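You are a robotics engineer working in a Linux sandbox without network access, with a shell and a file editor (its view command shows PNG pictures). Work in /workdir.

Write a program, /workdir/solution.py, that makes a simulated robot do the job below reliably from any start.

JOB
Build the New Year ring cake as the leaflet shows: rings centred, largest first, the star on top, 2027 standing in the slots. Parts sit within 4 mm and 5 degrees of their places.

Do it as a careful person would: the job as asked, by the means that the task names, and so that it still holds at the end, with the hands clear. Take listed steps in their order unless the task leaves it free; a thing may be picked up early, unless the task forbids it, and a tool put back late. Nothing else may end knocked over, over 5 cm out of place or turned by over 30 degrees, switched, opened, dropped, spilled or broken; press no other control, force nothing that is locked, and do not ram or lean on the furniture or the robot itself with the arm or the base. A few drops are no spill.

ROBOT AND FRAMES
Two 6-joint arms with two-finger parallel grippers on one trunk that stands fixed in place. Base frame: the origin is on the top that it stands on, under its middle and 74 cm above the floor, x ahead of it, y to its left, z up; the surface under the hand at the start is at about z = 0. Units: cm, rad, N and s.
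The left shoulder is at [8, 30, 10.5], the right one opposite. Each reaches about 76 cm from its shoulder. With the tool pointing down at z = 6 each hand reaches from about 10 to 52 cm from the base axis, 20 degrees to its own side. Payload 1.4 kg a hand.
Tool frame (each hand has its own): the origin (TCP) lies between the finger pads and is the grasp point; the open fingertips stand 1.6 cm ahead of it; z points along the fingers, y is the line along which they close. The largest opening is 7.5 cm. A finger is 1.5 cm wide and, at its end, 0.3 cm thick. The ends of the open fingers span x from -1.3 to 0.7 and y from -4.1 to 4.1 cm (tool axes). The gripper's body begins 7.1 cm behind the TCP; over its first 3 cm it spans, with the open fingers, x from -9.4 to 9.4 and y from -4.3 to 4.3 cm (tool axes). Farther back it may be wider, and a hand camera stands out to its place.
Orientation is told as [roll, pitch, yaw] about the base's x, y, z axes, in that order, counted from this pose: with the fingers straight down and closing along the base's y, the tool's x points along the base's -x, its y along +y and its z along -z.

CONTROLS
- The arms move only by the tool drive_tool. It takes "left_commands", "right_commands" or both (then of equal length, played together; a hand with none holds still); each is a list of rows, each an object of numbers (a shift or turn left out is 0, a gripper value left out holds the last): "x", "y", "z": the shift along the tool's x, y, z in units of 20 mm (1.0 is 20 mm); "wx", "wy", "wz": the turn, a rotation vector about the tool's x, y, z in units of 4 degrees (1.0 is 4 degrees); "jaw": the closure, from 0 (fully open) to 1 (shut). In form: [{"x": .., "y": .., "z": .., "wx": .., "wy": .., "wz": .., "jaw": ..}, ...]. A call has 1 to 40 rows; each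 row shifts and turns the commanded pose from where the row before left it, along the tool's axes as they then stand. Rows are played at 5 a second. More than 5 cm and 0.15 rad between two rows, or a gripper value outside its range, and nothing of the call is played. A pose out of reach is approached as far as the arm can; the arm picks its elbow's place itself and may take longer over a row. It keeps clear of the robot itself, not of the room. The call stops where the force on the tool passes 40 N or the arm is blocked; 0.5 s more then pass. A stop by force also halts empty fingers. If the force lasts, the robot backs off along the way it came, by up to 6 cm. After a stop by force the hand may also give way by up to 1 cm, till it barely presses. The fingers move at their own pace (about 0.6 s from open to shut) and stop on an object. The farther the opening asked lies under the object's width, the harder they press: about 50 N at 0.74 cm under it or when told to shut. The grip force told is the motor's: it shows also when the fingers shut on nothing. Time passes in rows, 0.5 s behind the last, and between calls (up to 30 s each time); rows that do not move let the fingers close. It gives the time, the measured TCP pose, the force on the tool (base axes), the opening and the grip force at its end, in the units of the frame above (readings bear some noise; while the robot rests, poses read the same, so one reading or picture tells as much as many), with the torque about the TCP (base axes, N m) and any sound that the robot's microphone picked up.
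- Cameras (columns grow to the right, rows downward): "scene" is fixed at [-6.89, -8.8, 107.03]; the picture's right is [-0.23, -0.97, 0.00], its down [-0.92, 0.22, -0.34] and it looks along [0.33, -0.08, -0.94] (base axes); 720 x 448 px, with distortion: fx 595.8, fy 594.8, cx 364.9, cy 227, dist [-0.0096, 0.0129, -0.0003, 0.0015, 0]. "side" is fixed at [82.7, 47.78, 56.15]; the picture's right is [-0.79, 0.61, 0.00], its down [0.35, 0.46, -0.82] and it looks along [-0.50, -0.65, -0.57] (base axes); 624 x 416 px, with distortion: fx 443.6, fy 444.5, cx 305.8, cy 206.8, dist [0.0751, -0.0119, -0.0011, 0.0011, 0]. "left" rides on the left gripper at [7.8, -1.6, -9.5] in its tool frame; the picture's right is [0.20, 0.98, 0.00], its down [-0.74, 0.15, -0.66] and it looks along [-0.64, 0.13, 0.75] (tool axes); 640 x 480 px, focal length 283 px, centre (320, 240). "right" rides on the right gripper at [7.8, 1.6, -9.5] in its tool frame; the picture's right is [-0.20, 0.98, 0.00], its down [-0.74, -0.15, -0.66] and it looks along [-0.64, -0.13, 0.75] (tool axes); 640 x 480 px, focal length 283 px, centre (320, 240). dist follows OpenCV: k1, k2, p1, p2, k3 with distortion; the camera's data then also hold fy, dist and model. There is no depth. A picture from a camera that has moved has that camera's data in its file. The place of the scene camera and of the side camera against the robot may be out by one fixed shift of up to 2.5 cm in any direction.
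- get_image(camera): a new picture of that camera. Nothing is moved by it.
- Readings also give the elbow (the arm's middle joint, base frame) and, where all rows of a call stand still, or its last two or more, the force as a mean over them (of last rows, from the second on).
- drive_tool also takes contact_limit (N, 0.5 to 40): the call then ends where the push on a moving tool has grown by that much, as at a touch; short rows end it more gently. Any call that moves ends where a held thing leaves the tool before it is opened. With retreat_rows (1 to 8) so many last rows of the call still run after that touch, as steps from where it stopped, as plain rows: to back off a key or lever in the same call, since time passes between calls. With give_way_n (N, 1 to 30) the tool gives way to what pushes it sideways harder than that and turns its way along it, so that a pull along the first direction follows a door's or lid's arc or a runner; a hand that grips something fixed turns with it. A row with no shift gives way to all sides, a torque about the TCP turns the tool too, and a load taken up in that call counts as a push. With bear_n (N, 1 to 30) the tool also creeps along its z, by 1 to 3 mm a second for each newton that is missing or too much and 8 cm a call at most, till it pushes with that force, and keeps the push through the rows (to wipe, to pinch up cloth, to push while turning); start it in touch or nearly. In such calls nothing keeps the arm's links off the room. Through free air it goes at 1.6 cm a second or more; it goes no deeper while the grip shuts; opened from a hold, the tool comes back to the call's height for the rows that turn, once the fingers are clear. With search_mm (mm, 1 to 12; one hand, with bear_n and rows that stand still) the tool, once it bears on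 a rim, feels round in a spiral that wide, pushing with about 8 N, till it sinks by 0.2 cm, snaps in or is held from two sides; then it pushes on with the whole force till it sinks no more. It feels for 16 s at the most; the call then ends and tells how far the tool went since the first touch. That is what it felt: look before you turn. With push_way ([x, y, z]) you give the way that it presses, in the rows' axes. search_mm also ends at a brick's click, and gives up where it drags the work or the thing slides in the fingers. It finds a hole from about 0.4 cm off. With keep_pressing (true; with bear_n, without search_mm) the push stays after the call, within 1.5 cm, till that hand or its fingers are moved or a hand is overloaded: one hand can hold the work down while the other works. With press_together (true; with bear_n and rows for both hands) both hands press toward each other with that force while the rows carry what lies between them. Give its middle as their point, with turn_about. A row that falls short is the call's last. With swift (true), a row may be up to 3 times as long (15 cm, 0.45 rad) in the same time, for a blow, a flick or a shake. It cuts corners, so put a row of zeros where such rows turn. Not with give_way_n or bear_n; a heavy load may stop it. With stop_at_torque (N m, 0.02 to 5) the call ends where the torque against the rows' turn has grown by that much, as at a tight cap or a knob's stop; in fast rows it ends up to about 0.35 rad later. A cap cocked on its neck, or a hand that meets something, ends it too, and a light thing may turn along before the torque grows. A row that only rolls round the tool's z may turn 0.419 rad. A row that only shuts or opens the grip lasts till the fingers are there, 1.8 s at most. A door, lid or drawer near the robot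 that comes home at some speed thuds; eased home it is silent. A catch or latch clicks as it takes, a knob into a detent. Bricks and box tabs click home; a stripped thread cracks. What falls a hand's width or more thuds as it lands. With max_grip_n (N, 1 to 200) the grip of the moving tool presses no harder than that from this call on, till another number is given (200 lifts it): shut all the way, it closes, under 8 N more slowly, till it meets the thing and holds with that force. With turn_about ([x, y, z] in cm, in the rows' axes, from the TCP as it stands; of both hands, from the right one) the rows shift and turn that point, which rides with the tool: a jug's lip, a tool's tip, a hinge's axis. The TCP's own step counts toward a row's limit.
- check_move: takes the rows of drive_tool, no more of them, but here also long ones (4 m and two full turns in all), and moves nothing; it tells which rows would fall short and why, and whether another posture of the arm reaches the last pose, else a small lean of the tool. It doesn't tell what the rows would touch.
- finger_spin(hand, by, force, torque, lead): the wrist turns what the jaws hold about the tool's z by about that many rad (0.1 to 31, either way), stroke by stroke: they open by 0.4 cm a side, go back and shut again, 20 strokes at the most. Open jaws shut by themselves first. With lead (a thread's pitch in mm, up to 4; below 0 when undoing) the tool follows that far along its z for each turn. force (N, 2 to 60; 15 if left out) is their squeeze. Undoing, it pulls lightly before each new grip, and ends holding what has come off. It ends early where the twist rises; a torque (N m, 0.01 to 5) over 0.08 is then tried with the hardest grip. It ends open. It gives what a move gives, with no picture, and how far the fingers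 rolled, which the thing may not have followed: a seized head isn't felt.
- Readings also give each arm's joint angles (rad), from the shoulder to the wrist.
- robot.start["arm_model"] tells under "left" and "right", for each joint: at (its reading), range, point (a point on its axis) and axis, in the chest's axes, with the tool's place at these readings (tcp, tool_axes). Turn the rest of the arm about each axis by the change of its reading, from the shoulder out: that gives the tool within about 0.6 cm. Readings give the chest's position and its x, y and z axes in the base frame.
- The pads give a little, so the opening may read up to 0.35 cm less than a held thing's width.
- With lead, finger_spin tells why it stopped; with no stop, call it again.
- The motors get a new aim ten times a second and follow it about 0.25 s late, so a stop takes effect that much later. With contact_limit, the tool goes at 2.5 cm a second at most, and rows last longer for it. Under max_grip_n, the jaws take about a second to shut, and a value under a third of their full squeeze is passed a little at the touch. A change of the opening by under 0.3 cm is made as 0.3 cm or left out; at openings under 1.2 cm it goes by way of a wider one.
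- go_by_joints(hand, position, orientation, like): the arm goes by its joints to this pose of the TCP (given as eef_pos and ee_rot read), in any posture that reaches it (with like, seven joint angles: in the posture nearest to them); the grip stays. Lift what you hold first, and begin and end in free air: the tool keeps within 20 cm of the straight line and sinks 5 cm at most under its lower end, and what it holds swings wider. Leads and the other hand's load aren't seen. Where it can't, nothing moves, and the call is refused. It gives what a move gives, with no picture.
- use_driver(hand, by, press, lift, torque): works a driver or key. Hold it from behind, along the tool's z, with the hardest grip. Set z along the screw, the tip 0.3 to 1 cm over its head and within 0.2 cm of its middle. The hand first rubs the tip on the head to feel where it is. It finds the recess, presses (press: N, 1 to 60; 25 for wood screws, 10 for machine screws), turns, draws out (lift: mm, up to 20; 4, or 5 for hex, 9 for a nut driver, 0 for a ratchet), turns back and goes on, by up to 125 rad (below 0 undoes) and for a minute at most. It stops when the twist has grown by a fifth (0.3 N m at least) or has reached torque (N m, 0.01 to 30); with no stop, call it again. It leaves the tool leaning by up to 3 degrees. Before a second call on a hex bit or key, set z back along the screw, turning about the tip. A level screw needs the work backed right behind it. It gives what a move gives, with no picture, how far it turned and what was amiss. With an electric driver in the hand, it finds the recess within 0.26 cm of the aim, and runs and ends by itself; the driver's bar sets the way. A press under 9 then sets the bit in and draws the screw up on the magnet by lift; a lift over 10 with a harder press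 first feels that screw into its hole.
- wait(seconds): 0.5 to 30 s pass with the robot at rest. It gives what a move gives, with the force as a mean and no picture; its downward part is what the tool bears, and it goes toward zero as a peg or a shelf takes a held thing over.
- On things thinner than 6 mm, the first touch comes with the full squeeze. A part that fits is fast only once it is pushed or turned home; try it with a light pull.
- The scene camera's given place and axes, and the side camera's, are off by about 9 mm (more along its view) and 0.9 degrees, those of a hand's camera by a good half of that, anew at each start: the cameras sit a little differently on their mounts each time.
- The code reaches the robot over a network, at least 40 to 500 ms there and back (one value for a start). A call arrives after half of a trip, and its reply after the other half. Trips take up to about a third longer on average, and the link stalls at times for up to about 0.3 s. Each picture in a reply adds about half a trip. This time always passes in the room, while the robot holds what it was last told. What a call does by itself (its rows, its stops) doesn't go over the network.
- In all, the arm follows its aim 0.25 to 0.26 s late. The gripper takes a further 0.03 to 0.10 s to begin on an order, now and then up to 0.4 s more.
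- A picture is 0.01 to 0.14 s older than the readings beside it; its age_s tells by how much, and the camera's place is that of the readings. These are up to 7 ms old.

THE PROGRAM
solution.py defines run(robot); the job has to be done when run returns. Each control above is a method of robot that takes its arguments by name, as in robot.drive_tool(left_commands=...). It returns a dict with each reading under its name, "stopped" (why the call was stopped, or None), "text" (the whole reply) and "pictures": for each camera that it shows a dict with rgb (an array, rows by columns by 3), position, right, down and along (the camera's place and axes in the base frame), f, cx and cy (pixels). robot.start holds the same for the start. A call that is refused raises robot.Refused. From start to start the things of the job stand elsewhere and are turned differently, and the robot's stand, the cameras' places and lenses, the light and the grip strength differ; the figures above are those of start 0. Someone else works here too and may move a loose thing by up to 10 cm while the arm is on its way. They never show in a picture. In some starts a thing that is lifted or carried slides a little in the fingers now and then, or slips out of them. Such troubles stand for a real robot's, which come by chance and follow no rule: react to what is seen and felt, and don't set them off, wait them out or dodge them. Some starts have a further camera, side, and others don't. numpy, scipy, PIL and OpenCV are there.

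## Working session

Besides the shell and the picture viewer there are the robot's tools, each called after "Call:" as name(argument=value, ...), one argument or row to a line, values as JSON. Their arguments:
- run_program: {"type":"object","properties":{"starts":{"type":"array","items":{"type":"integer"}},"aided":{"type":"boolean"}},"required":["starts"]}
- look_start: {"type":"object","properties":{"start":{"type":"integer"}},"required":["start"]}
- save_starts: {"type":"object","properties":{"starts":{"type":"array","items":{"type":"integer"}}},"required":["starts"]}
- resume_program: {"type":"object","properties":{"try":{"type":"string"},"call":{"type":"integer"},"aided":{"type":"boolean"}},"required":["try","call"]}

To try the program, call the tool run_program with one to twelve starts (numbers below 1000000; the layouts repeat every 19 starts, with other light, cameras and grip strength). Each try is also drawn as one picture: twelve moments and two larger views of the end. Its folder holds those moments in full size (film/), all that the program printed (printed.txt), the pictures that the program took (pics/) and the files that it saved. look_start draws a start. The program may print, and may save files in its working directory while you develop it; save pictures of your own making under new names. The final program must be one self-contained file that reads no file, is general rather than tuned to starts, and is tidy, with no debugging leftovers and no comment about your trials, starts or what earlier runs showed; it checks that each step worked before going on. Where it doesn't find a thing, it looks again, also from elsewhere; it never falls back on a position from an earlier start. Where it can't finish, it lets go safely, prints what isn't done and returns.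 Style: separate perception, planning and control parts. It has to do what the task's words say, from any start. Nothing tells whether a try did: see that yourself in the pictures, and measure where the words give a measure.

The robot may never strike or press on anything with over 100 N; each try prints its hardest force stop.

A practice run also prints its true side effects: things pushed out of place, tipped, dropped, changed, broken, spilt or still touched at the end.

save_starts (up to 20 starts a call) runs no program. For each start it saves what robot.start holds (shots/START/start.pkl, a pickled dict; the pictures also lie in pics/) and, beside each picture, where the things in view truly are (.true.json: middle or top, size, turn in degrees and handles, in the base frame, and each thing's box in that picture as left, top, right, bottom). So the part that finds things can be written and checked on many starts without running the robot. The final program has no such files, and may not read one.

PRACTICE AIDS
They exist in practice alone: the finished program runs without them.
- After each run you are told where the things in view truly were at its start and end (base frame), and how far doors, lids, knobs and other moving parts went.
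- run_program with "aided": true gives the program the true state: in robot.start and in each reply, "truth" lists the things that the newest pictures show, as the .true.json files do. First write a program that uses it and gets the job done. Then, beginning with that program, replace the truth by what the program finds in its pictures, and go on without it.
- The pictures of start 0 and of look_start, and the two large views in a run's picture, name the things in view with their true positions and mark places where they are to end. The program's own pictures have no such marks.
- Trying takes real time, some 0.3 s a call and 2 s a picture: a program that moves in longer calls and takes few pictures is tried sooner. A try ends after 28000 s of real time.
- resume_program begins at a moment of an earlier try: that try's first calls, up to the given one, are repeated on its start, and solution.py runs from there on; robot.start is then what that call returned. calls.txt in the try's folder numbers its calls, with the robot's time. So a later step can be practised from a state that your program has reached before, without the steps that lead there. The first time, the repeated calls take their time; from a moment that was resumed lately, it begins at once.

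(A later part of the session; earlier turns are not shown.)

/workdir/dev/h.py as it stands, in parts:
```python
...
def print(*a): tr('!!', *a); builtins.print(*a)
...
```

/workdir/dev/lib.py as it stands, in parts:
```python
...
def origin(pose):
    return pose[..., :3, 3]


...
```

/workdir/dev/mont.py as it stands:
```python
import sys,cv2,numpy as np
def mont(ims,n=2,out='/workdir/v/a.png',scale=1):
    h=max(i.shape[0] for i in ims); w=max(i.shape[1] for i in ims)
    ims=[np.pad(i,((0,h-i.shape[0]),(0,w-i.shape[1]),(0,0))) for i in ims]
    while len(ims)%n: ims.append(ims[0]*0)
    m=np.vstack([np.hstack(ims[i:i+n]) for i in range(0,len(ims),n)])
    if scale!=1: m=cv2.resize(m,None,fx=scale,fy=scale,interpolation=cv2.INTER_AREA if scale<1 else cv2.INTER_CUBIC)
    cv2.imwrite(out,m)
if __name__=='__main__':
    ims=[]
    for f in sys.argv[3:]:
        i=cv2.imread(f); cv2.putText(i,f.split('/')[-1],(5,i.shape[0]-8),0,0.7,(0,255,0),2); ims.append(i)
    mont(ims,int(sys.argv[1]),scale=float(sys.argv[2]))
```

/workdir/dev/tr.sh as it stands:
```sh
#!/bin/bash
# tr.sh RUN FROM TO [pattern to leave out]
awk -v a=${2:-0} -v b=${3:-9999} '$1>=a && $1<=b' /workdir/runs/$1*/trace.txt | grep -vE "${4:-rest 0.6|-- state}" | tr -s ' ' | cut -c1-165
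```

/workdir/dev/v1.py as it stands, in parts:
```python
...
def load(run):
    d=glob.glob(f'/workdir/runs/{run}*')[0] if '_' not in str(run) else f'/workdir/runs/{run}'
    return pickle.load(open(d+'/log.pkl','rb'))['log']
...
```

```bash
cd /workdir; dev/tr.sh 054_start315 1740 2012 'MOVED' | head -120
```

```text
1740 #212 held 0.73 4.40/3 [-0.01 0.03 0.04 -0. -0.02 -0.02 0.87] err [-0.04 0.15 -0.13] T0/0 OFF [ 0.3 -0.3] z0.0 T0 Y15
1740 #213 held 0.71 4.40/3 [-0.01 0.03 0.04 -0. -0.02 -0.02 0.86] err [-0.05 0.14 -0.13] T0/0 OFF [ 0.3 -0.3] z0.0 T0 Y15
1740 seat [ 0.06 0.09 -0.02] board 1.00/48
1746 #214 held 0.69 4.40/3 [-0. 0.03 0.05 -0.01 -0.01 -0.02 0.87] err [-0.04 0.12 -0.15] T1/0 OFF [0. 0.] z0.0 T0 Y17
1746 seat [ 0.04 0.09 -0.06] board 1.00/52
1750 #215 held 0.79 4.40/2 [ 0.01 0.03 0.04 -0. -0.01 -0.02 0.86] err [-0.01 0.2 -0.18] T0/0 OFF [ 0.1 -0.1] z0.3 T0 Y17
1750 seat [ 0.07 0.09 -0.06] board 1.00/49
1750 tip 0.48 hover 0.20
1755 #216 rest 0.5 0.73/95 step [-0.03 -0.04 -0.09] err [-0.03 0.15 -0.15] T0/0 OFF [ 0.1 -0.1] z0.0 T0 Y17
1755 stacked 5.2 0.72/95 [-0.1 -0.01] err [-0.07 0.08 -0. ] T0/0
1755 stacked 6.4 0.67/58 [-0.06 -0.04] err [-0.11 0.09 -0. ] T0/0
1755 judged [ 0.03 -0.02 0. ] board 1.00/66
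1755 -- state 33 call 767
1755 the star left cost 6.8 width 0.7 pitch -0.7 [21.79 23.85 0.45] -> [42.49 4.54 14.2 ]
1759 #217 rest 1.5 0.75/133 step [ 0.13 -0.22 -0.19] err [-0. -0.14 -0.19] T0/0 
1762 #218 rest 0.4 0.75/131 step [ 0.05 -0.08 -0.02] err [ 0.03 -0.19 -0.21] T0/0 
1766 lowered to -0.09 [ 0.1 -1.9 2.4]
1769 #219 held 0.74 0.81/30 [ 0.03 0.03 0.15 -0.01 0.01 0. 1. ] err [ 0.04 -0.21 -0.23] T0/0 
1771 #220 held 0.73 0.81/31 [ 0.03 0.01 0.15 -0.01 0.01 -0. 1. ] err [-0.04 -0.22 -0.13] T0/0 
1777 #221 held 0.71 0.81/31 [ 0.03 0.02 0.15 -0.01 0.01 0. 1. ] err [ 0.07 -0.25 -0.23] T1/1 OFF [-0.2 0.4] z2.5 T1 Y1
1777 #221 rest 0.2 0.81/102 step [ 0.14 -0.06 -0.32] err [ 0.08 -0.03 -0.26] T0/0 
1777 seat [ 0.18 -0.13 -0.26] board 1.00/26
1783 #222 held 0.68 0.81/30 [ 0.03 0.02 0.15 -0.01 0. 0. 1. ] err [ 0.2 -0.09 -0.23] T0/0 OFF [0.2 0. ] z1.3 T0 Y1
1783 #222 rest 0.2 0.70/85 step [ 0.11 0.04 -0.28] err [ 0.19 0.1 -0.26] T0/0 
1783 seat [ 0.29 0. -0.26] board 1.00/26
1787 #223 held 0.71 0.81/31 [ 0.02 0.02 0.15 -0.01 0. 0. 1. ] err [ 0.1 -0.24 -0.21] T0/0 OFF [0.2 0.1] z1.3 T0 Y1
1787 #223 rest 0.2 0.73/89 step [ 0.11 -0.02 -0.26] err [ 0.1 0. -0.24] T0/0 
1787 seat [ 0.2 -0.1 -0.24] board 1.00/26
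1792 #224 held 0.70 0.81/30 [ 0.02 0.02 0.15 -0.01 0. 0. 1. ] err [ 0.12 -0.26 -0.17] T0/1 OFF [0.1 0.2] z1.1 T1 Y1
1792 #224 rest 0.2 0.63/77 step [ 0.1 -0.02 -0.28] err [ 0.11 -0.01 -0.25] T0/0 
1792 seat [ 0.21 -0.11 -0.25] board 1.00/28
1797 lowered to 0.23 [11.3 -2.9 5.3]
1797 #225 held 0.78 0.81/30 [ 0.02 0.02 0.14 -0. -0. 0. 1. ] err [ 0.04 -0.26 -0.22] T0/0 OFF [0.2 0.1] z-0.1 T0 Y1
1797 #226 held 0.75 0.81/30 [ 0.01 0.01 0.14 -0. -0. -0. 1. ] err [ 0.04 -0.26 -0.22] T0/0 OFF [0.2 0.1] z-0.1 T0 Y1
1797 seat [ 0.04 -0.09 0.04] board 1.00/28
1803 #227 held 0.75 0.81/30 [ 0.01 0. 0.14 -0.01 -0. -0. 1. ] err [ 0.06 -0.24 -0.14] T0/1 OFF [0. 0.2] z0.0 T1 Y1
1803 seat [ 0.06 -0.1 0.03] board 1.00/29
1808 #228 rest 0.5 0.75/160 step [ 0.08 0.29 -0.36] err [ 0.28 -0.05 -0.28] T0/0 OFF [-0.1 0.3] z-0.1 T0 Y1
1808 judged [ 0.01 0.23 -0.35] board 1.00/27
1808 -- state 34 call 808
1808 a figure 2 left cost 0.2 width 0.8 pitch -0.0 [17.41 6.23 0.76] -> [29.72 12.03 1.2 ]
1815 #229 rest 1.5 0.77/54 step [ 0.27 -0.12 0.02] err [ 0.1 -0.28 -0.02] T0/0 
1823 #230 rest 0.4 0.60/48 step [0.19 0.59 0.02] err [ 0.29 0.34 -0. ] T0/0 
1828 lowered to -0.10 [-0.1 1.6 1. ]
1830 #231 held 0.45 0.78/8 [-0.09 -0. 0.28 -0. 0. -0. 1. ] err [ 0.29 0.38 -0. ] T0/1 
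1833 #232 held 0.79 0.78/7 [-0.56 0.06 0.57 -0.02 0.03 0.01 1. ] err [-0.04 0.01 0.29] T1/1 
1839 #233 held 0.72 0.78/8 [-0.58 0.01 0.58 -0. 0.03 0. 1. ] err [0.1 0.06 0.13] T0/2 OFF [0.15 0.28] z2.4 T2 Y0
1839 seat [-0.01 -0.11 0. ] board 0.99/121
1845 #234 held 0.78 0.78/8 [-0.57 0. 0.58 -0.01 0.03 0. 1. ] err [0.06 0.17 0.03] T0/1 OFF [ 0.05 -0.32] z0.9 T1 Y1
1845 seat [-0.05 -0.02 -0.02] board 0.99/113
1849 #235 held 0.68 0.78/7 [-0.57 -0.01 0.58 -0.01 0.03 0. 1. ] err [0.1 0.08 0.04] T0/1 OFF [ 0.05 -0.22] z0.9 T1 Y1
1849 seat [ 0.03 -0.11 -0. ] board 0.98/113
1852 #236 held 0.60 0.78/7 [-0.23 0.06 0.3 0.02 0.03 -0. 1. ] err [-0.11 0.45 -0.14] T1/1 OFF [-0.05 -0.22] z0.9 T1 Y1
1852 seat [-0.07 -0.09 0.03] board 1.00/112
1855 lowered to 0.72 [ 3. -1.4 6.2]
1855 #237 held 0.73 0.78/8 [-0.23 0.01 0.3 -0. 0.03 0. 1. ] err [-0.05 0.38 -0.19] T1/2 OFF [ 0.15 -0.52] z0.7 T2 Y1
1860 #238 held 0.55 0.78/8 [-0.23 -0.02 0.3 -0.01 0.03 0. 1. ] err [ 0.09 0.43 -0.16] T0/1 OFF [-0.15 -0.52] z1.2 T1 Y0
1860 seat [-0.08 -0.15 0. ] board 1.00/113
1865 #239 held 0.50 0.78/8 [-0.23 -0. 0.3 -0. 0.03 0. 1. ] err [ 0.01 0.52 -0.2 ] T0/1 OFF [-0.15 -0.62] z1.3 T1 Y1
1865 seat [-0.11 -0.11 0.02] board 1.00/115
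1869 lowered to 0.57 [ 2.4 -0.2 7.4]
1869 #240 held 0.59 0.78/7 [-0.21 -0.03 0.29 -0.01 0.02 0. 1. ] err [ 0.04 0.47 -0.27] T0/3 OFF [-0.15 -0.32] z0.5 T3 Y1
1874 #241 held 0.52 0.78/8 [-0.23 -0.01 0.31 -0. 0.02 0. 1. ] err [-0.01 0.61 -0.21] T0/4 OFF [ 0.05 -0.72] z1.1 T4 Y1
1874 seat [-0.08 -0.09 0. ] board 1.00/115
1878 lowered to 0.57 [ 2.9 -2.1 6.8]
1878 #242 held 0.70 0.78/8 [-0.24 0.02 0.31 -0. 0.03 0. 1. ] err [ 0.01 0.56 -0.28] T0/5 OFF [ 0.05 -0.62] z0.4 T5 Y1
1883 #243 held 0.60 0.78/8 [-0.25 0.04 0.3 0.02 0.04 -0. 1. ] err [-0.1 0.7 -0.27] T1/5 OFF [-0.35 -0.72] z0.9 T5 Y1
1883 seat [-0.1 -0.04 0.01] board 1.00/111
1887 #244 held 0.51 0.78/8 [-0.25 -0.01 0.29 -0.01 0.04 0. 1. ] err [ 0.16 0.6 -0.25] T1/5 OFF [-0.25 -0.62] z1.1 T5 Y1
1887 seat [ 0.01 -0.12 0. ] board 1.00/116
1891 #245 held 0.65 0.78/7 [-0.25 -0.03 0.29 -0.01 0.04 0. 1. ] err [ 0.11 0.59 -0.27] T0/5 OFF [-0.25 -0.72] z1.2 T5 Y0
1891 seat [-0.04 -0.15 0.02] board 1.00/115
1894 lowered to 0.76 [ 2.1 -2.5 5.7]
1894 #246 held 0.00 0.78/7 [-0.25 -0. 0.29 -0. 0.04 0. 1. ] err [ 0.1 0.63 -0.27] T0/5 OFF [-0.25 -0.82] z0.7 T5 Y0
1899 #247 held 0.52 0.78/8 [-0.25 0.02 0.29 0. 0.04 0. 1. ] err [ 0.02 0.65 -0.19] T0/5 OFF [-0.05 -0.62] z1.1 T5 Y0
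1899 seat [-0.05 -0.1 0.07] board 1.00/115
1904 #248 held 0.55 0.78/8 [-0.25 0.01 0.3 -0. 0.04 0. 1. ] err [-0.01 0.69 -0.26] T0/5 OFF [-0.05 -0.52] z1.2 T5 Y0
1904 seat [-0.07 -0.06 0.01] board 1.00/115
1908 lowered to 0.49 [-0.1 0.3 5.8]
1908 #249 held 0.48 0.78/8 [-0.25 0. 0.3 -0. 0.04 0. 1. ] err [ 0.03 0.57 -0.35] T0/5 OFF [-0.05 -0.42] z0.4 T5 Y0
1914 #250 held 0.53 0.78/7 [-0.26 -0.02 0.29 -0.01 0.04 0. 1. ] err [ 0.1 0.56 -0.24] T0/5 OFF [-0.25 -0.82] z1.0 T5 Y1
1914 seat [-0.01 -0.18 0.06] board 1.00/112
1918 #251 held 0.61 0.78/8 [-0.25 0.01 0.29 -0. 0.04 0. 1. ] err [ 0.04 0.65 -0.23] T0/5 OFF [-0.15 -1.02] z1.3 T5 Y1
1918 seat [-0.06 -0.14 0.03] board 1.00/116
1922 lowered to 0.55 [ 2.4 -2.1 6. ]
1922 #252 held 0.61 0.78/8 [-0.26 -0.01 0.29 -0.01 0.04 0. 1. ] err [ 0.04 0.61 -0.26] T0/5 OFF [-0.05 -1.02] z0.5 T5 Y0
1926 #253 held 0.55 0.78/7 [-0.27 0.06 0.28 0.03 0.05 -0. 1. ] err [-0.07 0.64 -0.26] T2/5 OFF [ 0.15 -0.82] z1.2 T5 Y1
1926 seat [-0.02 -0.12 0.03] board 0.99/114
1930 #254 held 0.60 0.78/8 [-0.93 0.01 0.76 0. 0.06 0. 1. ] err [ 0.07 -0.11 0.18] T1/5 OFF [ 0.45 -0.72] z1.2 T5 Y0
1930 seat [ 0.03 -0.11 0.03] board 1.00/120
1934 #255 held 0.55 0.78/8 [-0.93 0.02 0.76 0. 0.06 0. 1. ] err [ 0.04 -0.09 0.15] T0/5 OFF [ 0.25 -0.02] z0.8 T5 Y1
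1934 seat [-0.05 -0.05 0.02] board 1.00/118
1938 lowered to 1.19 [ 2.8 -3.5 8. ]
1938 #256 held 0.47 0.78/8 [-0.93 0. 0.76 0. 0.06 0. 1. ] err [ 0.11 -0. 0.17] T0/5 OFF [ 0.35 -0.12] z0.7 T5 Y0
1943 #257 held 0.55 0.78/8 [-1.21 -0.03 0.35 -0.01 0.05 0. 1. ] err [ 0.12 -0.25 -0.25] T0/5 OFF [-0.45 0.38] z1.1 T5 Y0
1943 seat [-0.06 -0.04 0.02] board 1.00/113
1946 #258 held 0.60 0.78/8 [-1.22 -0.02 0.35 -0.01 0.05 0. 1. ] err [ 0.1 -0.23 -0.31] T0/5 OFF [-0.45 0.18] z1.2 T5 Y1
1946 seat [-0.08 -0.01 -0. ] board 1.00/115
1950 lowered to 0.74 [ 1.7 -1.2 5.3]
1950 #259 held 0.65 0.78/8 [-1.24 -0.02 0.37 -0.01 0.05 0. 1. ] err [ 0.16 -0.34 -0.3 ] T0/5 OFF [-0.45 0.28] z0.7 T5 Y1
1955 #260 held 0.69 0.78/8 [-1.09 -0.01 0.22 -0.01 0.09 0.01 1. ] err [-0.11 -0.47 -0.29] T2/4 OFF [-11.85 -4.82] z2.1 T4 Y-25
1960 #261 held 0.57 0.78/8 [-1.09 -0.01 0.22 -0.01 0.1 0. 1. ] err [-0.09 -0.34 -0.25] T0/2 OFF [-11.75 -4.92] z0.8 T2 Y-26
1965 lowered to 1.26 [ 0.3 -4.7 7.3]
1970 !! Trouble: a figure 2 does not go into its seat
1970 -- state 35 call 944
1970 a figure 2 left cost 1.2 width 0.8 pitch -0.3 [17.95 6.68 0.8 ] -> [29.72 12.03 1.2 ]
1972 #262 rest 1.5 0.53/51 step [-0.53 -1.11 -0.01] err [ 0.58 1.08 -0.32] T3/53 
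1972 #262 rest 3.0 0.71/48 step [2.49 5.5 0.03] err [ 3.69 7.67 -0.28] T1/53 
1972 !! Trouble: a figure 2 has moved
1972 -- state 36 call 946
1972 look_at [20.44 12.19 0.83] 0
1976 look_at [20.44 12.19 0.83] 1
1980 #264 recognise 2:-24/24 2:-27/33
1980 look_at [20.44 12.19 0.83] 2
1995 #265 recognise 2:-21/24/0
2011 look_at [16.8 5.2 0.4] 0
2011 !! Giving up: the time is up
2011 !! Not in place: a figure 2, a figure 0, a figure 2, a figure 7.
2012 END the 16.0 cm ring OFF [0.1 0.1] z0.0 T0 Y-76
2012 END the 14.8 cm ring OFF [0.1 0. ] z0.0 T0 Y33
```

```bash
cd /workdir; dev/tr.sh 054_start316 0 260 'xxxx' | grep -E 'recognise|found|look_at' | head -50; cd dev; python3 v1.py 054_start315 229 230 231 232 235 236
```

```text
 105 look_at [29.6 -3.2 0.4] 0
 114 look_at [29.6 -3.2 0.4] 1
 119 #20 recognise star:61/59 star:49/43 star:58/56 star:-13/46 star:55/50 2:0/32 2:0/29 2:0/86 2:0/35 0:0/39 0:0/53 0:0/21 0:0/28 7:0/21 7:0/20 7:0/31 7:0/38
 119 found the star [29.8 -2.7 0.57] Y-177 err [0.03 0.15 0.12] T0/0
 119 look_at [ 24. -30. 0.4] 0
 132 look_at [ 24. -30. 0.4] 1
 138 #22 recognise 2:0/21/0/57 2:0/76/0/84 2:0/8/51/43 2:0/56/4/54 2:0/22/0/34 0:0/40/0/49 0:0/20/0/55 0:0/48/0/39 0:0/82/0/32 0:0/60/0/74 7:0/55/0/21 7:0/49/0/7 7:0
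 138 found a figure 2 [ 23.44 -30.01 0.7 ] Y2 err [ 0.13 -5.86 -0.1 ] T0/0
 138 found a figure 0 [ 23.18 -24.15 0.86] Y-178 err [-0.33 6.11 0.06] T0/0
 138 found a figure 7 [ 23.52 -30.91 -0.51] Y0 err [ 0.56 -18.15 -1.36] T10/0
 138 look_at [ 22.8 -17.6 0.4] 0
 154 look_at [ 22.8 -17.6 0.4] 1
 160 #24 recognise 2:45/32/52/44 2:6/40/12/0 2:43/-18/19/0 2:-8/17/-16/0
 160 found a figure 2 [ 23.1 -18.05 0.79] Y1 err [-0.02 0.21 -0.01] T0/0
 160 look_at [ 44.01 -54.58 0.4 ] 0
 168 look_at [43.78 8.46 0.4 ] 0
```

View /workdir/v/a.png

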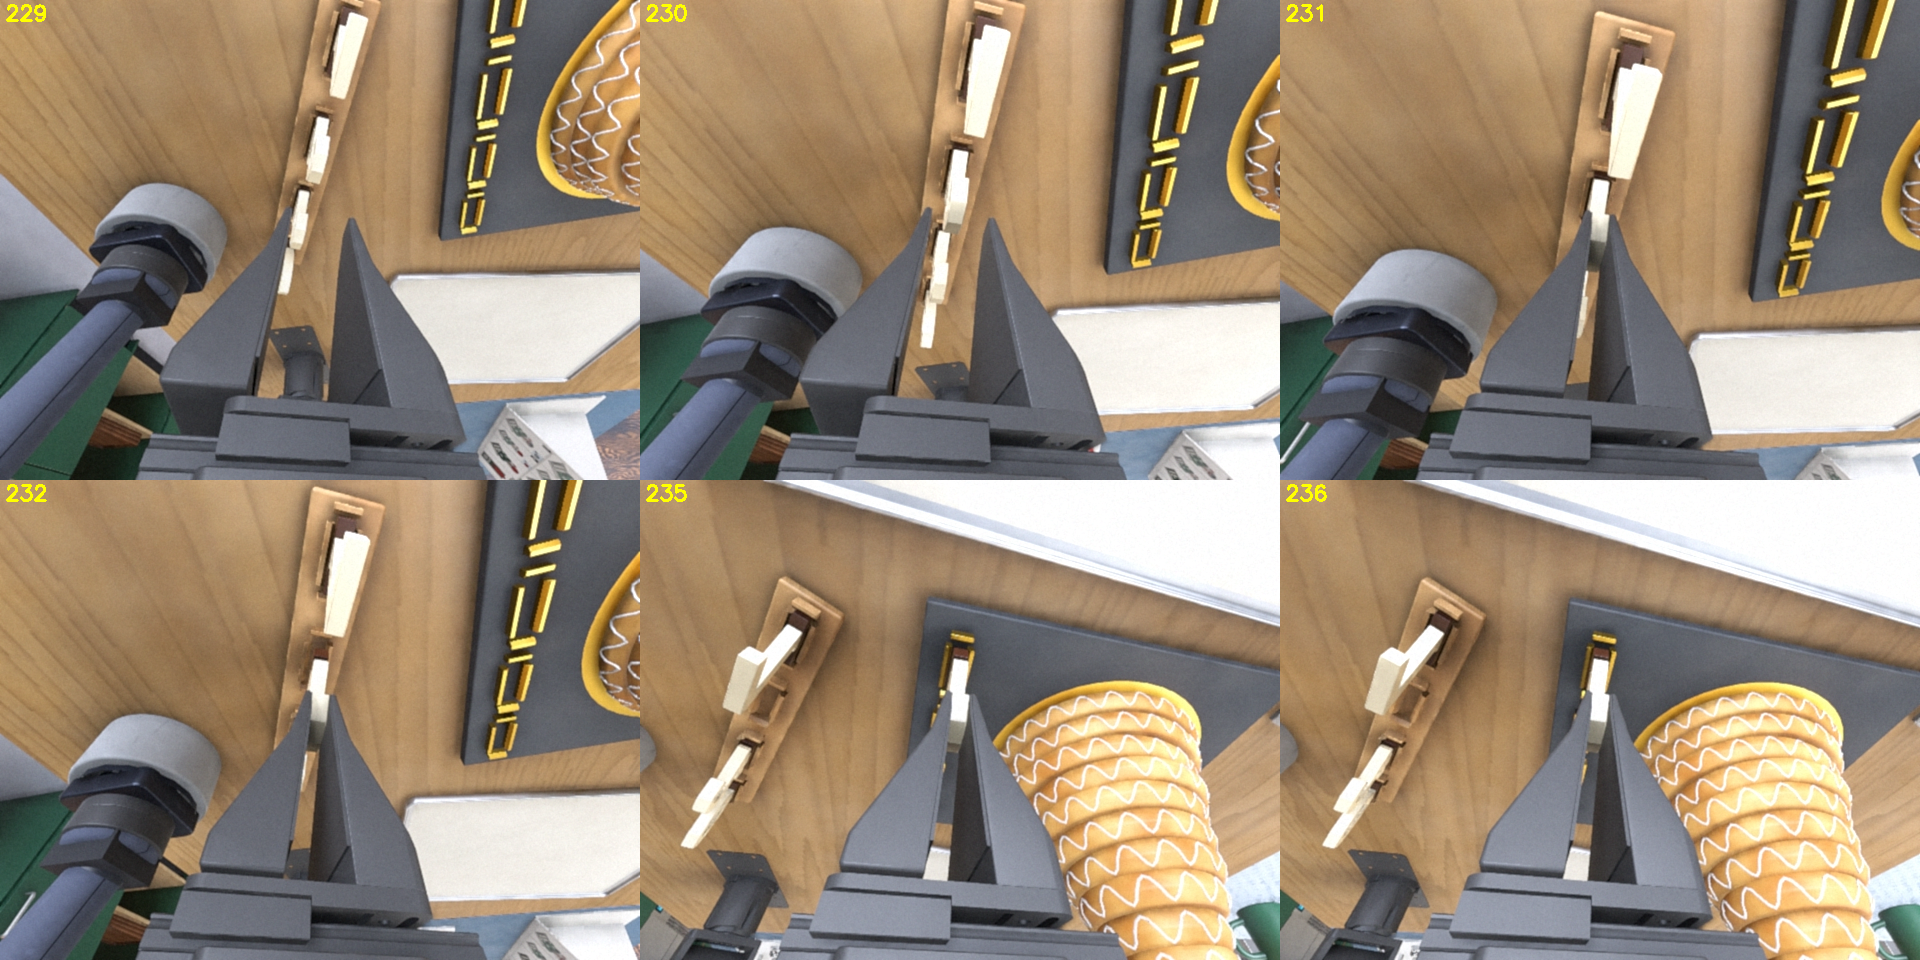

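```bash
cd /workdir; dev/tr.sh 054_start319 0 200 'xxxx' | grep -E 'recognise|found|look_at' | head -50; dev/tr.sh 054_start319 920 1480 'xxxx' | head -120
```

```text
 99 look_at [18.4 -6.4 0.4] 0
 107 look_at [18.4 -6.4 0.4] 1
 113 #20 recognise star:55/50 star:51/49 star:47/40 star:20/34 star:-30/48 2:16/0 0:59/0 7:14/40
 113 found the star [18.86 -6.29 0.5 ] Y177 err [0.04 0.42 0.05] T0/0
 113 look_at [23.2 26. 0.4] 0
 130 look_at [23.2 26. 0.4] 1
 137 #22 recognise 7:-48/-8/19/-44
 137 look_at [23.2 26. 0.4] 2
 155 #23 recognise 2:-54/-7/0/70 7:-25/8/-32/36 7:-28/32/-22/0
 155 look_at [ 14.8 -23.6 0.4] 0
 171 look_at [ 14.8 -23.6 0.4] 1
 177 #25 recognise 2:0/0/55/14 2:0/0/60/20 2:0/0/49/6 7:0/0/42/10 7:0/0/-47/16
 177 look_at [ 14.8 -23.6 0.4] 2
 194 #26 recognise 2:0/59/20/85 2:0/10/9/53 2:0/-48/5/26 2:0/47/14/22 0:0/-29/0/22 7:0/17/1/18 7:0/-13/-1/42 7:0/-9/0/43
 194 found a figure 2 [ 14.74 -23.06 0.89] Y2 err [0.18 0.01 0.09] T0/0
 194 found a figure 2 [ 15.02 -29.14 0.81] Y3 err [ 0.21 -0.08 0.01] T0/0
 194 look_at [23.2 26. 0.4] 0
 920 lowered to 0.35 [4.5 0. 4.1]
 920 #136 held 0.82 4.25/11 [ 0.15 -0. 0.01 0.02 0.03 0.01 1. ] err [ 0.09 -0.02 -0.11] T0/1 OFF [0.2 0. ] z0.0 T1 Y-1
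 920 #137 held 0.83 4.25/11 [0.16 0. 0. 0.02 0.03 0.01 1. ] err [ 0.09 -0.02 -0.11] T0/1 OFF [0.2 0. ] z0.0 T1 Y-1
 920 seat [ 0.1 0. -0. ] board 1.00/50
 926 #138 held 0.78 4.25/11 [ 0.16 -0. 0.01 0.02 0.02 0.01 1. ] err [ 0.06 -0.02 -0.14] T0/1 OFF [0. 0.] z0.3 T1 Y-1
 926 seat [ 0.07 -0.01 -0.01] board 1.00/51
 931 #139 rest 0.5 0.89/163 step [ 0.1 -0.01 -0.19] err [ 0.04 -0.02 -0.16] T0/0 OFF [0.1 0. ] z-0.1 T0 Y0
 931 judged [ 0.14 0.02 -0.16] board 1.00/51
 931 -- state 12 call 422
 931 a figure 0 right cost 0.8 width 0.8 pitch 0.1 [ 11.76 -71.43 -0.85] -> [ 24.91 -23.85 1.2 ]
 944 #140 rest 1.5 0.76/100 step [-0.55 0.35 0.02] err [ -4.19 -35.63 -1.68] T10/0 
 948 #141 rest 0.4 0.86/172 step [ 0.01 0.09 -0.03] err [ -4.18 -35.46 -1.72] T11/0 
 953 lowered to 0.05 [-0.9 1.1 2.6]
 960 !! Trouble: a figure 0 is not in the fingers
 960 -- state 13 call 434
 960 look_at [ 11.22 -70.99 -0.87] 0
 965 look_at [ 11.22 -70.99 -0.87] 1
 971 #143 recognise 0:-67/30
 971 look_at [ 11.22 -70.99 -0.87] 2
 990 #144 recognise 0:-62/35/-28 0:-65/16/-25 0:-63/28/-32 0:-60/33/-35
1005 look_at [23.2 26. 0.4] 0
1017 look_at [23.2 26. 0.4] 1
1025 #147 recognise 0:0/0/5/64 0:0/0/5/17 0:0/0/6/87 0:0/0/7/76 0:0/0/18/3
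1025 look_at [23.2 26. 0.4] 2
1047 #148 recognise
1047 look_at [38.8 25.6 0.4] 0
1060 look_at [38.8 25.6 0.4] 1
1068 #150 recognise 0:0/98/11/-20
1068 look_at [38.8 25.6 0.4] 2
1082 #151 recognise 0:-40/0/0/55 0:0/0/-35/26 0:-53/-4/0/26 0:-40/0/0/39
1082 look_at [ 15.2 -36.4 0.4] 0
1105 look_at [ 15.2 -36.4 0.4] 1
1110 #153 recognise 0:0/0/44/42 0:0/0/41/33 0:0/0/25/31 0:0/0/0/42
1110 found a figure 0 [ 14.77 -35.17 0.88] Y0 err [-0.29 -0.1 0.08] T0/0
1110 -- state 14 call 461
1110 a figure 0 right cost 2.1 width 0.8 pitch 0.3 [ 14.77 -35.17 0.88] -> [ 24.91 -23.85 1.2 ]
1127 #154 rest 1.5 0.86/57 step [ 0.1 0.09 -0.14] err [-0.17 0.04 -0.06] T0/0 
1134 #155 rest 0.4 0.73/68 step [-0.05 -0.02 -0.1 ] err [-0.22 -0.04 -0.17] T0/0 
1142 lowered to 0.03 [2. 0.6 2.6]
1144 #156 held 0.72 0.78/10 [-0.04 -0.01 0. -0. 0.01 -0. 1. ] err [-0.24 -0.04 -0.17] T0/1 
1146 #157 held 0.68 0.78/11 [-0.04 -0.01 0. -0. 0.01 -0. 1. ] err [-0.14 -0.04 -0.2 ] T0/0 
1150 #158 held 0.68 0.78/10 [-0.04 -0. 0. -0.01 0.01 -0. 1. ] err [ 0.01 0.05 -0.28] T0/1 OFF [-0.05 -0.31] z2.8 T1 Y0
1150 seat [0.07 0.16 0.04] board 0.99/111
1155 #159 held 0.77 0.78/10 [-0.04 -0. -0. -0. 0.01 -0. 1. ] err [-0.06 0.05 -0.21] T0/0 OFF [0.15 0.09] z1.3 T0 Y0
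1155 seat [0. 0.13 0.04] board 1.00/97
1160 #160 held 0.85 0.78/11 [-0.04 0. -0. -0. 0.01 -0. 1. ] err [-0.01 -0.02 -0.2 ] T0/1 OFF [0.05 0.09] z1.4 T1 Y0
1160 seat [0.05 0.1 0.05] board 0.99/98
1165 lowered to -0.02 [-0.2 0.1 3.7]
1165 #161 held 0.62 0.78/11 [-0.06 -0. 0. -0. 0. -0. 1. ] err [-0.06 0.04 -0.22] T0/0 OFF [0.05 0.09] z0.0 T0 Y0
1170 #162 rest 0.5 0.90/65 step [ 0. -0.09 -0.08] err [-0.06 -0.01 -0.03] T0/0 OFF [0.05 0.09] z0.0 T0 Y0
1170 judged [ 0.01 0.01 -0.09] board 1.00/149
1170 -- state 15 call 497
1170 a figure 2 right cost 4.2 width 0.8 pitch 0.1 [ 15.02 -29.14 0.81] -> [ 24.86 -28.87 1.2 ]
1173 #163 rest 1.5 0.79/94 step [-0.46 0.04 -0.07] err [-0.24 -0.04 -0.06] T0/0 
1177 #164 rest 0.4 0.82/99 step [ 0.03 0.04 -0.05] err [-0.22 0. -0.11] T0/0 
1182 lowered to 0.08 [2.3 1.5 4.2]
1185 #165 held 0.71 0.75/25 [-0.01 -0.01 0.06 0.01 -0. -0. 1. ] err [-0.23 0.02 -0.13] T11/11 OFF [-9.55 -0.29] z-0.4 T11 Y3
1188 #166 held 0.84 0.75/25 [-0.01 -0.01 0.06 0. -0.01 -0. 1. ] err [-0.27 0.03 -0.15] T11/11 OFF [-9.25 -0.39] z1.5 T11 Y2
1191 #167 held 0.76 0.75/25 [-0.02 -0. 0.07 0. -0.01 -0. 1. ] err [ 0.12 0.02 -0.18] T0/1 OFF [-0.15 -0.19] z2.8 T1 Y0
1191 seat [0.11 0.1 0.01] board 1.00/81
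1197 #168 held 0.68 0.75/24 [-0.01 -0.01 0.06 0. -0.01 -0. 1. ] err [-0.04 -0.14 -0.19] T0/1 OFF [0.15 0.21] z1.3 T1 Y0
1197 seat [ 0.04 -0.03 -0.01] board 1.00/76
1201 #169 held 0.64 0.75/25 [-0.01 -0. 0.06 0. -0.01 -0. 1. ] err [ 0.04 -0.03 -0.22] T0/1 OFF [ 0.15 -0.09] z1.3 T1 Y0
1201 seat [0.04 0.08 0.01] board 1.00/78
1205 #170 held 0.83 0.75/24 [-0.02 -0. 0.06 0. -0.01 -0. 1. ] err [-0.02 -0.08 -0.16] T0/1 OFF [-0.15 0.21] z1.1 T1 Y0
1205 seat [ 0.06 -0.02 -0.03] board 1.00/75
1210 lowered to 0.08 [ 0.1 -0.6 4.5]
1210 #171 held 0.79 0.75/25 [-0.02 -0.01 0.06 0. -0.01 -0. 1. ] err [ 0.05 -0. -0.2 ] T0/1 OFF [0.05 0.01] z0.0 T1 Y0
1215 #172 rest 0.5 0.81/55 step [-0.03 -0.01 0.04] err [ 0.01 -0.01 0.01] T0/0 OFF [0.05 0.01] z0.0 T0 Y0
1215 judged [0.07 0. 0. ] board 1.00/103
1215 -- state 16 call 532
1215 a figure 7 right cost 0.7 width 0.8 pitch -0.1 [ 14.44 -17. 0.88] -> [ 24.82 -33.88 1.2 ]
1223 #173 rest 1.5 0.65/64 step [ 0.15 -0.05 0.01] err [0.15 0.09 0.1 ] T0/0 
1227 #174 rest 0.4 0.61/63 step [-0.11 -0.11 0.02] err [ 0.04 -0.04 0.11] T0/0 
1232 lowered to 0.02 [ 2.2 -0.4 1.5]
1234 #175 held 0.65 0.75/12 [ 0.26 -0.03 0.19 0. -0.01 -0. 1. ] err [0.12 0.18 0.24] T0/0 
1236 #176 held 0.63 0.75/12 [ 0.26 -0.03 0.19 -0. -0.01 -0. 1. ] err [0.19 0.21 0.17] T0/0 
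1239 #177 held 0.77 0.75/12 [ 0.26 0.03 0.19 -0. -0.01 -0. 1. ] err [ 0.07 -0.2 0.24] T11/11 
1239 seat [0. 0. 0.] 
1245 #178 held 0.78 0.75/12 [ 0.2 -0.02 0.12 0.01 -0.03 0. 1. ] err [ 0.44 -0.24 0.59] T30/30 
1245 seat [0. 0. 0.] 
1248 #179 held 0.80 0.75/12 [ 0.12 0.01 0.04 0. -0.06 0. 1. ] err [ 0.57 -0.23 0.53] T31/30 
1248 seat [0. 0. 0.] 
1252 #180 held 0.70 0.75/12 [ 0.12 0. 0.04 0. -0.06 0. 1. ] err [ 0.52 -0.18 0.47] T32/31 
1252 seat [0. 0. 0.] 
1254 lowered to 23.20 [-0.4 2.2 2.2]
1254 #181 held 0.65 0.75/12 [ 0.12 0.01 0.04 0. -0.06 0. 1. ] err [ 0.63 -0.18 0.53] T33/31 
1258 !! Trouble: the right arm cannot reach
1258 -- state 17 call 564
1269 a figure 7 left cost 13.6 width 0.8 pitch -0.0 [16.18 44.25 1.2 ] -> [26.14 3.54 0.4 ]
1273 #182 rest 1.5 0.00/0 step [0. 0. 0.] err [15.62 34.98 3.7 ] T0/90 
1273 #182 rest 3.0 0.76/29 step [ 2.03 -7.31 -0. ] err [17.66 27.65 3.7 ] T0/90 
1273 !! Trouble: a figure 7 has moved
1273 -- state 18 call 569
1273 look_at [18.21 36.94 1.2 ] 0
1289 look_at [18.21 36.94 1.2 ] 1
1297 #184 recognise 7:26/-55 7:23/-49
1297 look_at [18.21 36.94 1.2 ] 2
1311 #185 recognise 7:-39/31/-6
1332 look_at [23.2 26. 0.4] 0
1344 look_at [23.2 26. 0.4] 1
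1352 #188 recognise 7:23/-57/-9/46 7:11/-12/5/37 7:34/-66/-6/50 7:40/0/25/8 7:2/-28/20/-25
1352 found a figure 7 [20.15 17.5 3.3 ] Y88 err [22.48 8.17 2.65] T94/90
1352 -- state 19 call 585
1352 a figure 7 right cost 23.4 width 0.8 pitch 1.8 [20.15 17.5 3.3 ] -> [ 17.14 -56.36 2.1 ]
1371 #189 rest 1.5 0.62/77 step [-1.31 0.54 0. ] err [21.16 8.69 2.65] T94/90 
1373 #190 rest 0.4 0.73/38 step [-0.05 -0.6 -0.01] err [21.11 8.08 2.64] T94/90 
1378 lowered to -0.37 [ -5.5 -11.5 -0.9]
1384 !! Trouble: a figure 7 is not in the fingers
1384 -- state 20 call 596
1384 look_at [18.79 17.45 3.28] 0
1391 look_at [18.79 17.45 3.28] 1
1397 #192 recognise 7:24/29 7:22/37 7:41/38
1397 found a figure 7 [23.5 18.22 -0.66] Y87 err [23.13 7.77 1.58] T24/90
1397 -- state 21 call 600
1397 a figure 7 right cost 1.3 width 0.8 pitch -0.0 [23.5 18.22 -0.66] -> [ 24.82 -33.88 1.2 ]
1412 #193 rest 1.5 0.85/101 step [ 3.07 -0.11 0. ] err [26.21 7.81 1.65] T21/90 
1412 !! Trouble: a figure 7 has moved
1412 -- state 22 call 602
1412 look_at [26.57 18.11 -0.65] 0
```

```bash
cd /workdir/dev; python3 - <<'E'
from v1 import *
L=load('054_start319')
for i in range(173,184): print(i,L[i]['time'],L[i]['q'],origin(L[i]['tool']))
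E
grep -nE '^ *(55[0-9]|56[0-5])\b' ../runs/054_start319/calls.txt | cut -c1-260; python3 v1.py 054_start319 174 176 177 178 181 140
```

```text
173 1223.0 [ 0.93 -0.37  2.05  1.44  1.49 -0.61] [ 14.43 -18.08  13.91]
174 1227.0 [ 0.94 -0.34  2.24  1.23  1.49 -0.57] [ 14.59 -17.42   8.72]
175 1233.6 [ 0.94 -0.34  2.31  1.16  1.49 -0.58] [ 14.44 -17.55   7.03]
176 1236.0 [ 0.94 -0.36  2.25  1.23  1.49 -0.58] [ 14.3  -17.71   8.76]
177 1238.9 [ 0.89 -0.45  1.87  1.52  1.48 -0.63] [ 15.19 -17.99  19.7 ]
178 1244.8 [ 1.65 -0.04  1.21  1.53  1.87 -0.03] [ 6.89 -1.08 29.73]
179 1248.4 [ 1.65 -0.03  1.19  1.53  1.87 -0.03] [ 6.99 -0.79 29.85]
180 1252.0 [ 1.65 -0.02  1.18  1.53  1.89 -0.04] [ 7.19 -0.56 30.06]
181 1253.7 [ 1.65 -0.02  1.17  1.53  1.89 -0.04] [ 7.3  -0.48 30.31]
182 1272.8 [ 0.98 -0.17  1.91  1.42  1.54 -0.6 ] [16.09 43.99 14.06]
183 1289.0 [1.09 0.52 1.3  0.69 1.07 2.04] [18.83 23.67 18.76]
550:550 1244.8 s drive_tool
551:551 1245.1 s get_image
552:552 1246.5 s drive_tool
553:553 1247.4 s drive_tool
554:554 1248.4 s drive_tool
555:555 1248.7 s get_image
556:556 1250.1 s drive_tool
557:557 1251.0 s drive_tool
558:558 1252.0 s drive_tool
559:559 1252.2 s get_image
560:560 1253.7 s drive_tool
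561:561 1254.0 s get_image
562:562 1255.3 s drive_tool
563:563 1257.1 s drive_tool
564:564 1258.5 s drive_tool
565:565 1264.5 s drive_tool
```

View /workdir/v/a.png

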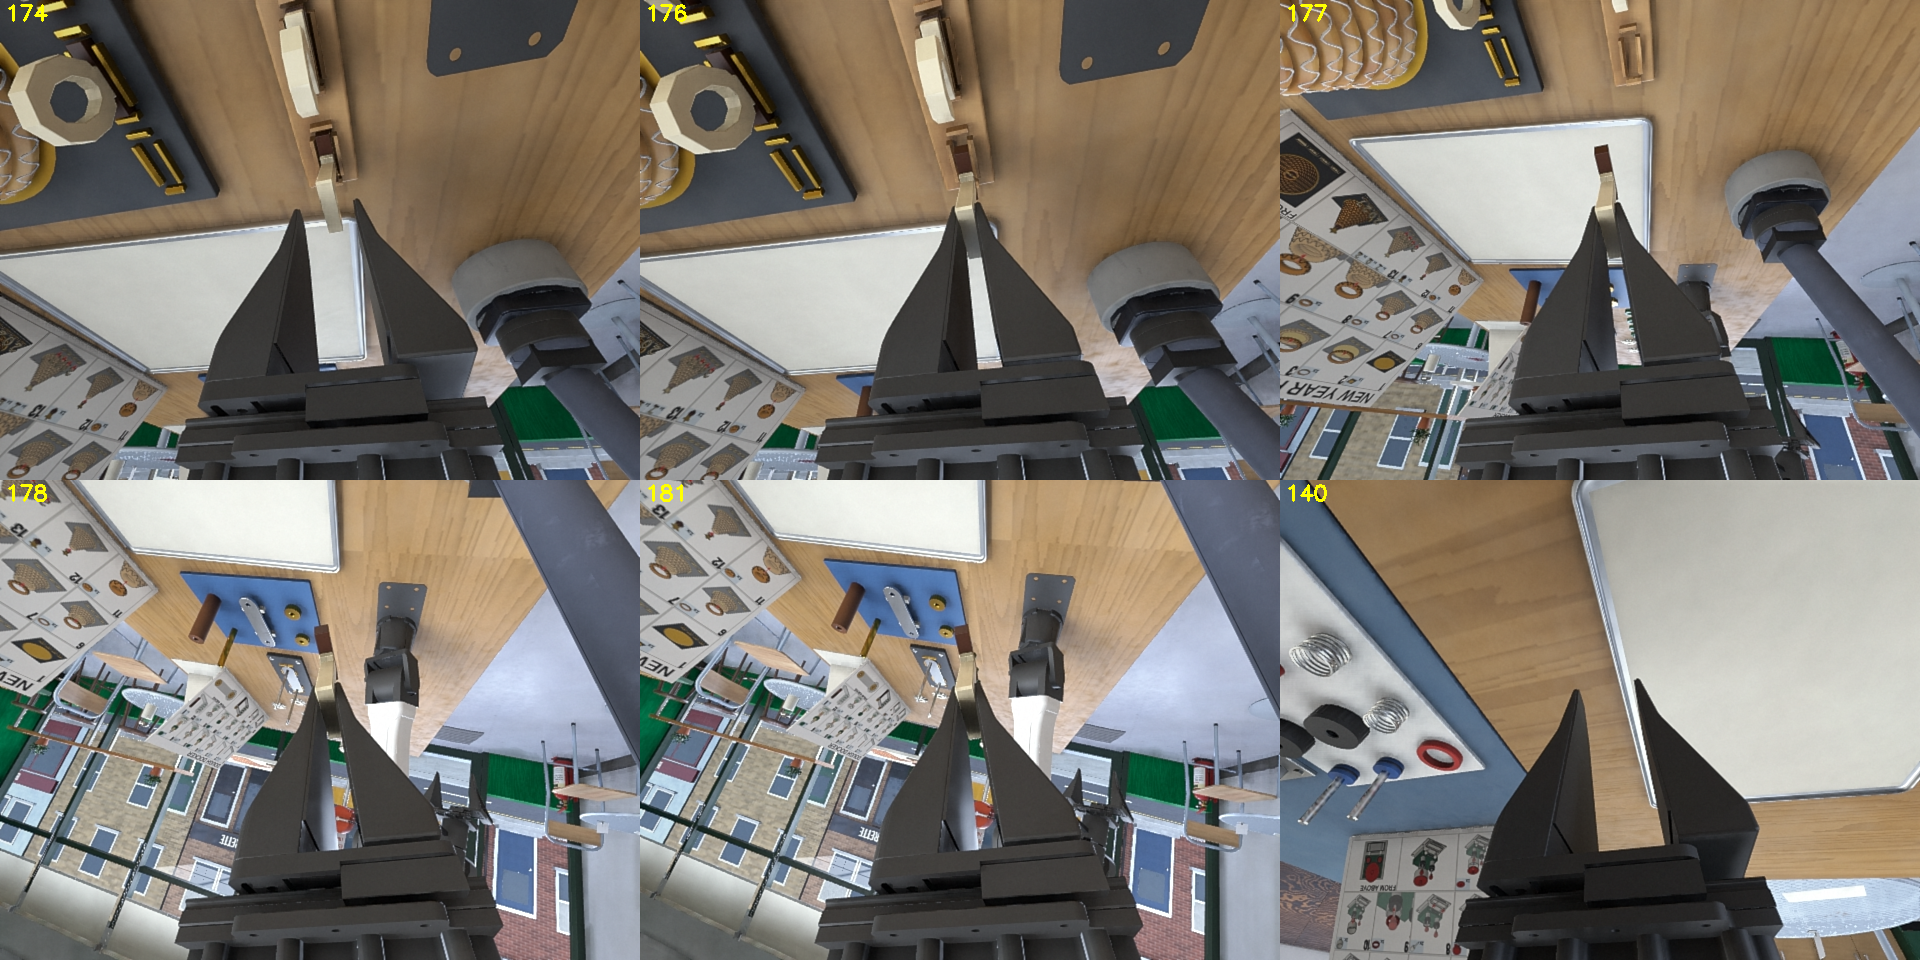

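```bash
cd /workdir/dev; cat st.py; cat ../src/20_arm_model.py; sed -n 543,550p ../runs/054_start319/calls.txt; ls ../runs/054_start319
```

```text
from v1 import *
import lib
def state(run,k):
    s=pickle.load(open(f'/workdir/runs/{run}/states.pkl','rb'))[k]
    class R: pass
    r=R();r.start=dict(pickle.load(open('/workdir/shots/0/start.pkl','rb')),arm_model=s['model'])
    b=Builder(r);t=b.table
    for p,d in zip(t.parts,s['parts']): vars(p).update(d)
    vars(t).update(s['table']);b.figures=[t.parts[i] for i in s['figures']]
    for a,d in zip(b.arms,s['arms']): vars(a.calibration).update(d.pop('cal'));vars(a).update(d);a.readings=a.aim
    return b
# ======================================================================================
# Models: the arm and its hand
# ======================================================================================

SHOULDER = (2.0, 10.5)
UPPER_ARM = 26.4
FOREARM = np.hypot(6.0, 24.5)
FOREARM_CRANK = np.arctan2(6.0, 24.5)
WRIST_LINK = 7.4
WRIST_TO_TOOL = turn("x", -np.pi / 2) @ shift(4.4, 0.0, 16.63)
JOINT_LOW = np.array([-2.58, -1.536, 0.035, -1.536, 0.035, -2.059])
JOINT_HIGH = np.array([2.58, 2.059, 3.054, 1.536, 3.107, 2.059])
FULL_OPENING = 7.5

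# Corners of one finger in the tool frame; y counts from its pad.
FINGER = {
    "tip": (0.45, 0.07, 1.74), "nail": (0.60, 0.30, 1.66), "knee": (0.68, 0.75, -1.18),
    "shoulder": (0.68, 2.66, -5.70), "heel": (-0.65, -0.03, 1.37), "back": (-5.02, 0.22, -3.65),
    "root": (0.68, 0.0, -5.70), "far root": (-8.6, 0.0, -5.70), "far shoulder": (-8.6, 2.0, -5.70),
}


def fingertip_height(tool, opening):
    corners = np.array([FINGER[name] for name in ("tip", "nail", "heel")]) + (0, opening / 2, 0)
    return apply(tool, np.vstack([corners, corners * (1, -1, 1)]))[:, 2].min()


def nominal_mount(side):
    """The pose of a hand's camera in its tool frame."""
    sign = 1.0 if side == "right" else -1.0
    mount = shift(7.8, 1.6 * sign, -9.45)
    mount[:3, :3] = Rotation.from_matrix([[-0.2028 * sign, -0.7382, -0.6433],
                                          [0.9792, -0.1530 * sign, -0.1332 * sign],
                                          [0.0, -0.6570, 0.7539]]).as_matrix()
    return mount


def link_frames(joints):
    """The frames of the six joints and of the tool, from the arm's foot."""
    q = np.moveaxis(np.asarray(joints, float), -1, 0)
    steps = [turn("z", q[0]),
             shift(SHOULDER[0], 0, SHOULDER[1]) @ turn("y", q[1]),
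             shift(z=UPPER_ARM) @ turn("y", q[2] - FOREARM_CRANK),
             shift(z=FOREARM) @ turn("y", q[3] + FOREARM_CRANK),
             shift(z=WRIST_LINK) @ turn("x", q[4]),
             turn("y", q[5]),
             WRIST_TO_TOOL]
    return list(itertools.accumulate(steps, np.matmul))


def forward(joints):
    return link_frames(joints)[-1]


def backward(tool):
    """The joint angles for a tool pose (elbow up). A pose just out of reach is approached
    with the arm stretched; one well out of reach gives NaN."""
    wrist = tool @ inverse(WRIST_TO_TOOL)
    x, y, z = np.moveaxis(origin(wrist), -1, 0)
    azimuth = np.arctan2(y, x)
    axes = turn("z", -azimuth) @ wrist
    pitch = np.arctan2(axes[..., 0, 1], axes[..., 2, 1]) % (2 * np.pi)
    swing = np.arccos(np.clip(axes[..., 1, 1], -1, 1))
    roll = np.arctan2(axes[..., 1, 0], -axes[..., 1, 2])
    out = np.hypot(x, y) - SHOULDER[0] - WRIST_LINK * np.sin(pitch)
    up = z - SHOULDER[1] - WRIST_LINK * np.cos(pitch)
    cosine = (out ** 2 + up ** 2 - UPPER_ARM ** 2 - FOREARM ** 2) / (2 * UPPER_ARM * FOREARM)
    bend = np.arccos(np.where((-1 < cosine) & (cosine < 1.1), np.minimum(cosine, 0.995), np.nan))
    lift = np.arctan2(out, up) - np.arctan2(FOREARM * np.sin(bend),
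                                            UPPER_ARM + FOREARM * np.cos(bend))
    elbow = bend + FOREARM_CRANK
    return np.stack([azimuth, lift, elbow, pitch - lift - elbow, swing, roll], -1)


def joint_margin(joints):
    """How far (rad) a posture is from a joint's stop or from the stretched elbow."""
    low = JOINT_LOW + np.array([0, 0, FOREARM_CRANK + 0.25, 0, 0.3, 0])
    high = JOINT_HIGH - np.array([0, 0, 0.15, 0, 0.3, 0])
    margin = np.minimum(joints - low, high - joints).min(-1)
    return np.where(np.isnan(margin), -1.0, margin)


def self_clearance(joints):
    """How far the hand is from where the robot would stop it for the arm's own shoulder."""
    frames = link_frames(joints)
    spheres = np.array([(x, y, -5.5, 1.7) for x in (-7.8, -4.3, -0.9) for y in (-3.4, 0.0, 3.4)]
                       + [(8.4, y, -10.1, 0.7) for y in (-1.7, 1.7)]
                       + [(3.5, 0, -10.5, 1.7), (-1.3, 0, -12.0, 4.0), (-4.4, 0, -17.0, 4.5)])
    centres = apply(inverse(frames[1]) @ frames[6], spheres[:, :3])
    upper_arm = np.hypot(length(centres[..., :2]), np.minimum(centres[..., 2], 0)) - 4.2
    return (np.minimum(length(centres) - 6.4, upper_arm) - spheres[:, 3]).min(-1)


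def gravity_torques(joints):
    """The torque (N m) that the arm's own weight puts on each joint."""
    frames = link_frames(joints)
    places = [origin(frame) for frame in frames]
    weights = [(1, 13.7, (places[1] + places[2]) / 2), (2, 9.8, (places[2] + places[3]) / 2),
               (3, 3.9, places[4]), (5, 7.8, apply(frames[6], (-3.0, 0.0, -11.0)))]
    torques = np.zeros(np.shape(joints))
    for joint, axis in enumerate((2, 1, 1, 1, 0, 1)):
        moment = sum(np.cross(centre - places[joint], -UP) * weight / 100
                     for link, weight, centre in weights if link >= joint)
        torques[..., joint] = (moment * frames[joint][..., :3, axis]).sum(-1)
    return torques


class Calibration:
    """Maps an arm's joint readings to where its tool and camera truly are.

    The unknowns are the foot's place, joint offsets, sag and play under gravity, and the
    camera's mount. They are fitted to camera poses that were measured on the cake board.
    """

    SPREAD = np.r_[[2.0] * 2, [0.05] * 6, [0.004] * 6, [0.006] * 6, [0.03] * 3, [0.003] * 3]

    def __init__(self, foot, mount):
        self.foot = foot
        self.seen_mount = mount
        self.values = np.zeros(len(self.SPREAD))
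        self.sightings = []

    def _parts(self, values=None):
        values = self.values if values is None else values
        return np.split(values, [2, 8, 14, 20])

    def _error(self, torques, values=None):
        _, offset, sag, play, _ = self._parts(values)
        return offset + sag * torques + play * np.tanh(torques / 0.05)

    def base(self, values=None):
        return self.foot @ shift(*self._parts(values)[0])

    def mount(self, values=None):
        return self.seen_mount @ from_step(self._parts(values)[4])

    def true_joints(self, readings):
        return readings + self._error(gravity_torques(readings))

    def readings(self, true_joints):
        readings = true_joints - self._parts()[1]
        return true_joints - self._error(gravity_torques(readings))

    def tool(self, readings):
        return self.base() @ forward(self.true_joints(readings))

    def camera(self, readings):
        return self.tool(readings) @ self.mount()

    def learn(self, readings, camera, landmark, covariance):
        """Adds a measured camera pose; the covariance is that of the landmark's pose."""
        covariance = covariance + np.diag([0.03] * 3 + [0.001] * 3) ** 2
        weight = np.linalg.cholesky(np.linalg.inv(covariance)).T
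        self.sightings.append((readings, gravity_torques(readings), camera, landmark, weight))
        self.fit()

    def fit(self):
        readings, torques, cameras, landmarks, weights = map(np.array, zip(*self.sightings))
        measured = inverse(landmarks) @ cameras

        def misfit(values):
            tools = self.base(values) @ forward(readings + self._error(torques, values))
            steps = to_step(measured @ inverse(tools @ self.mount(values)) @ landmarks)
            return np.r_[(weights @ steps[..., None]).ravel(), values / self.SPREAD]

        self.values = least_squares(misfit, self.values, x_scale=self.SPREAD, loss="soft_l1",
                                    f_scale=2.0, max_nfev=15).x


543 1236.0 s drive_tool
544 1236.3 s get_image
545 1238.9 s drive_tool
546 1239.1 s get_image
547 1241.9 s drive_tool
548 1242.8 s drive_tool
549 1243.8 s drive_tool
550 1244.8 s drive_tool
calls.txt
film
film.png
log.pkl
pics
printed.txt
solution.py
states.pkl
trace.txt
```

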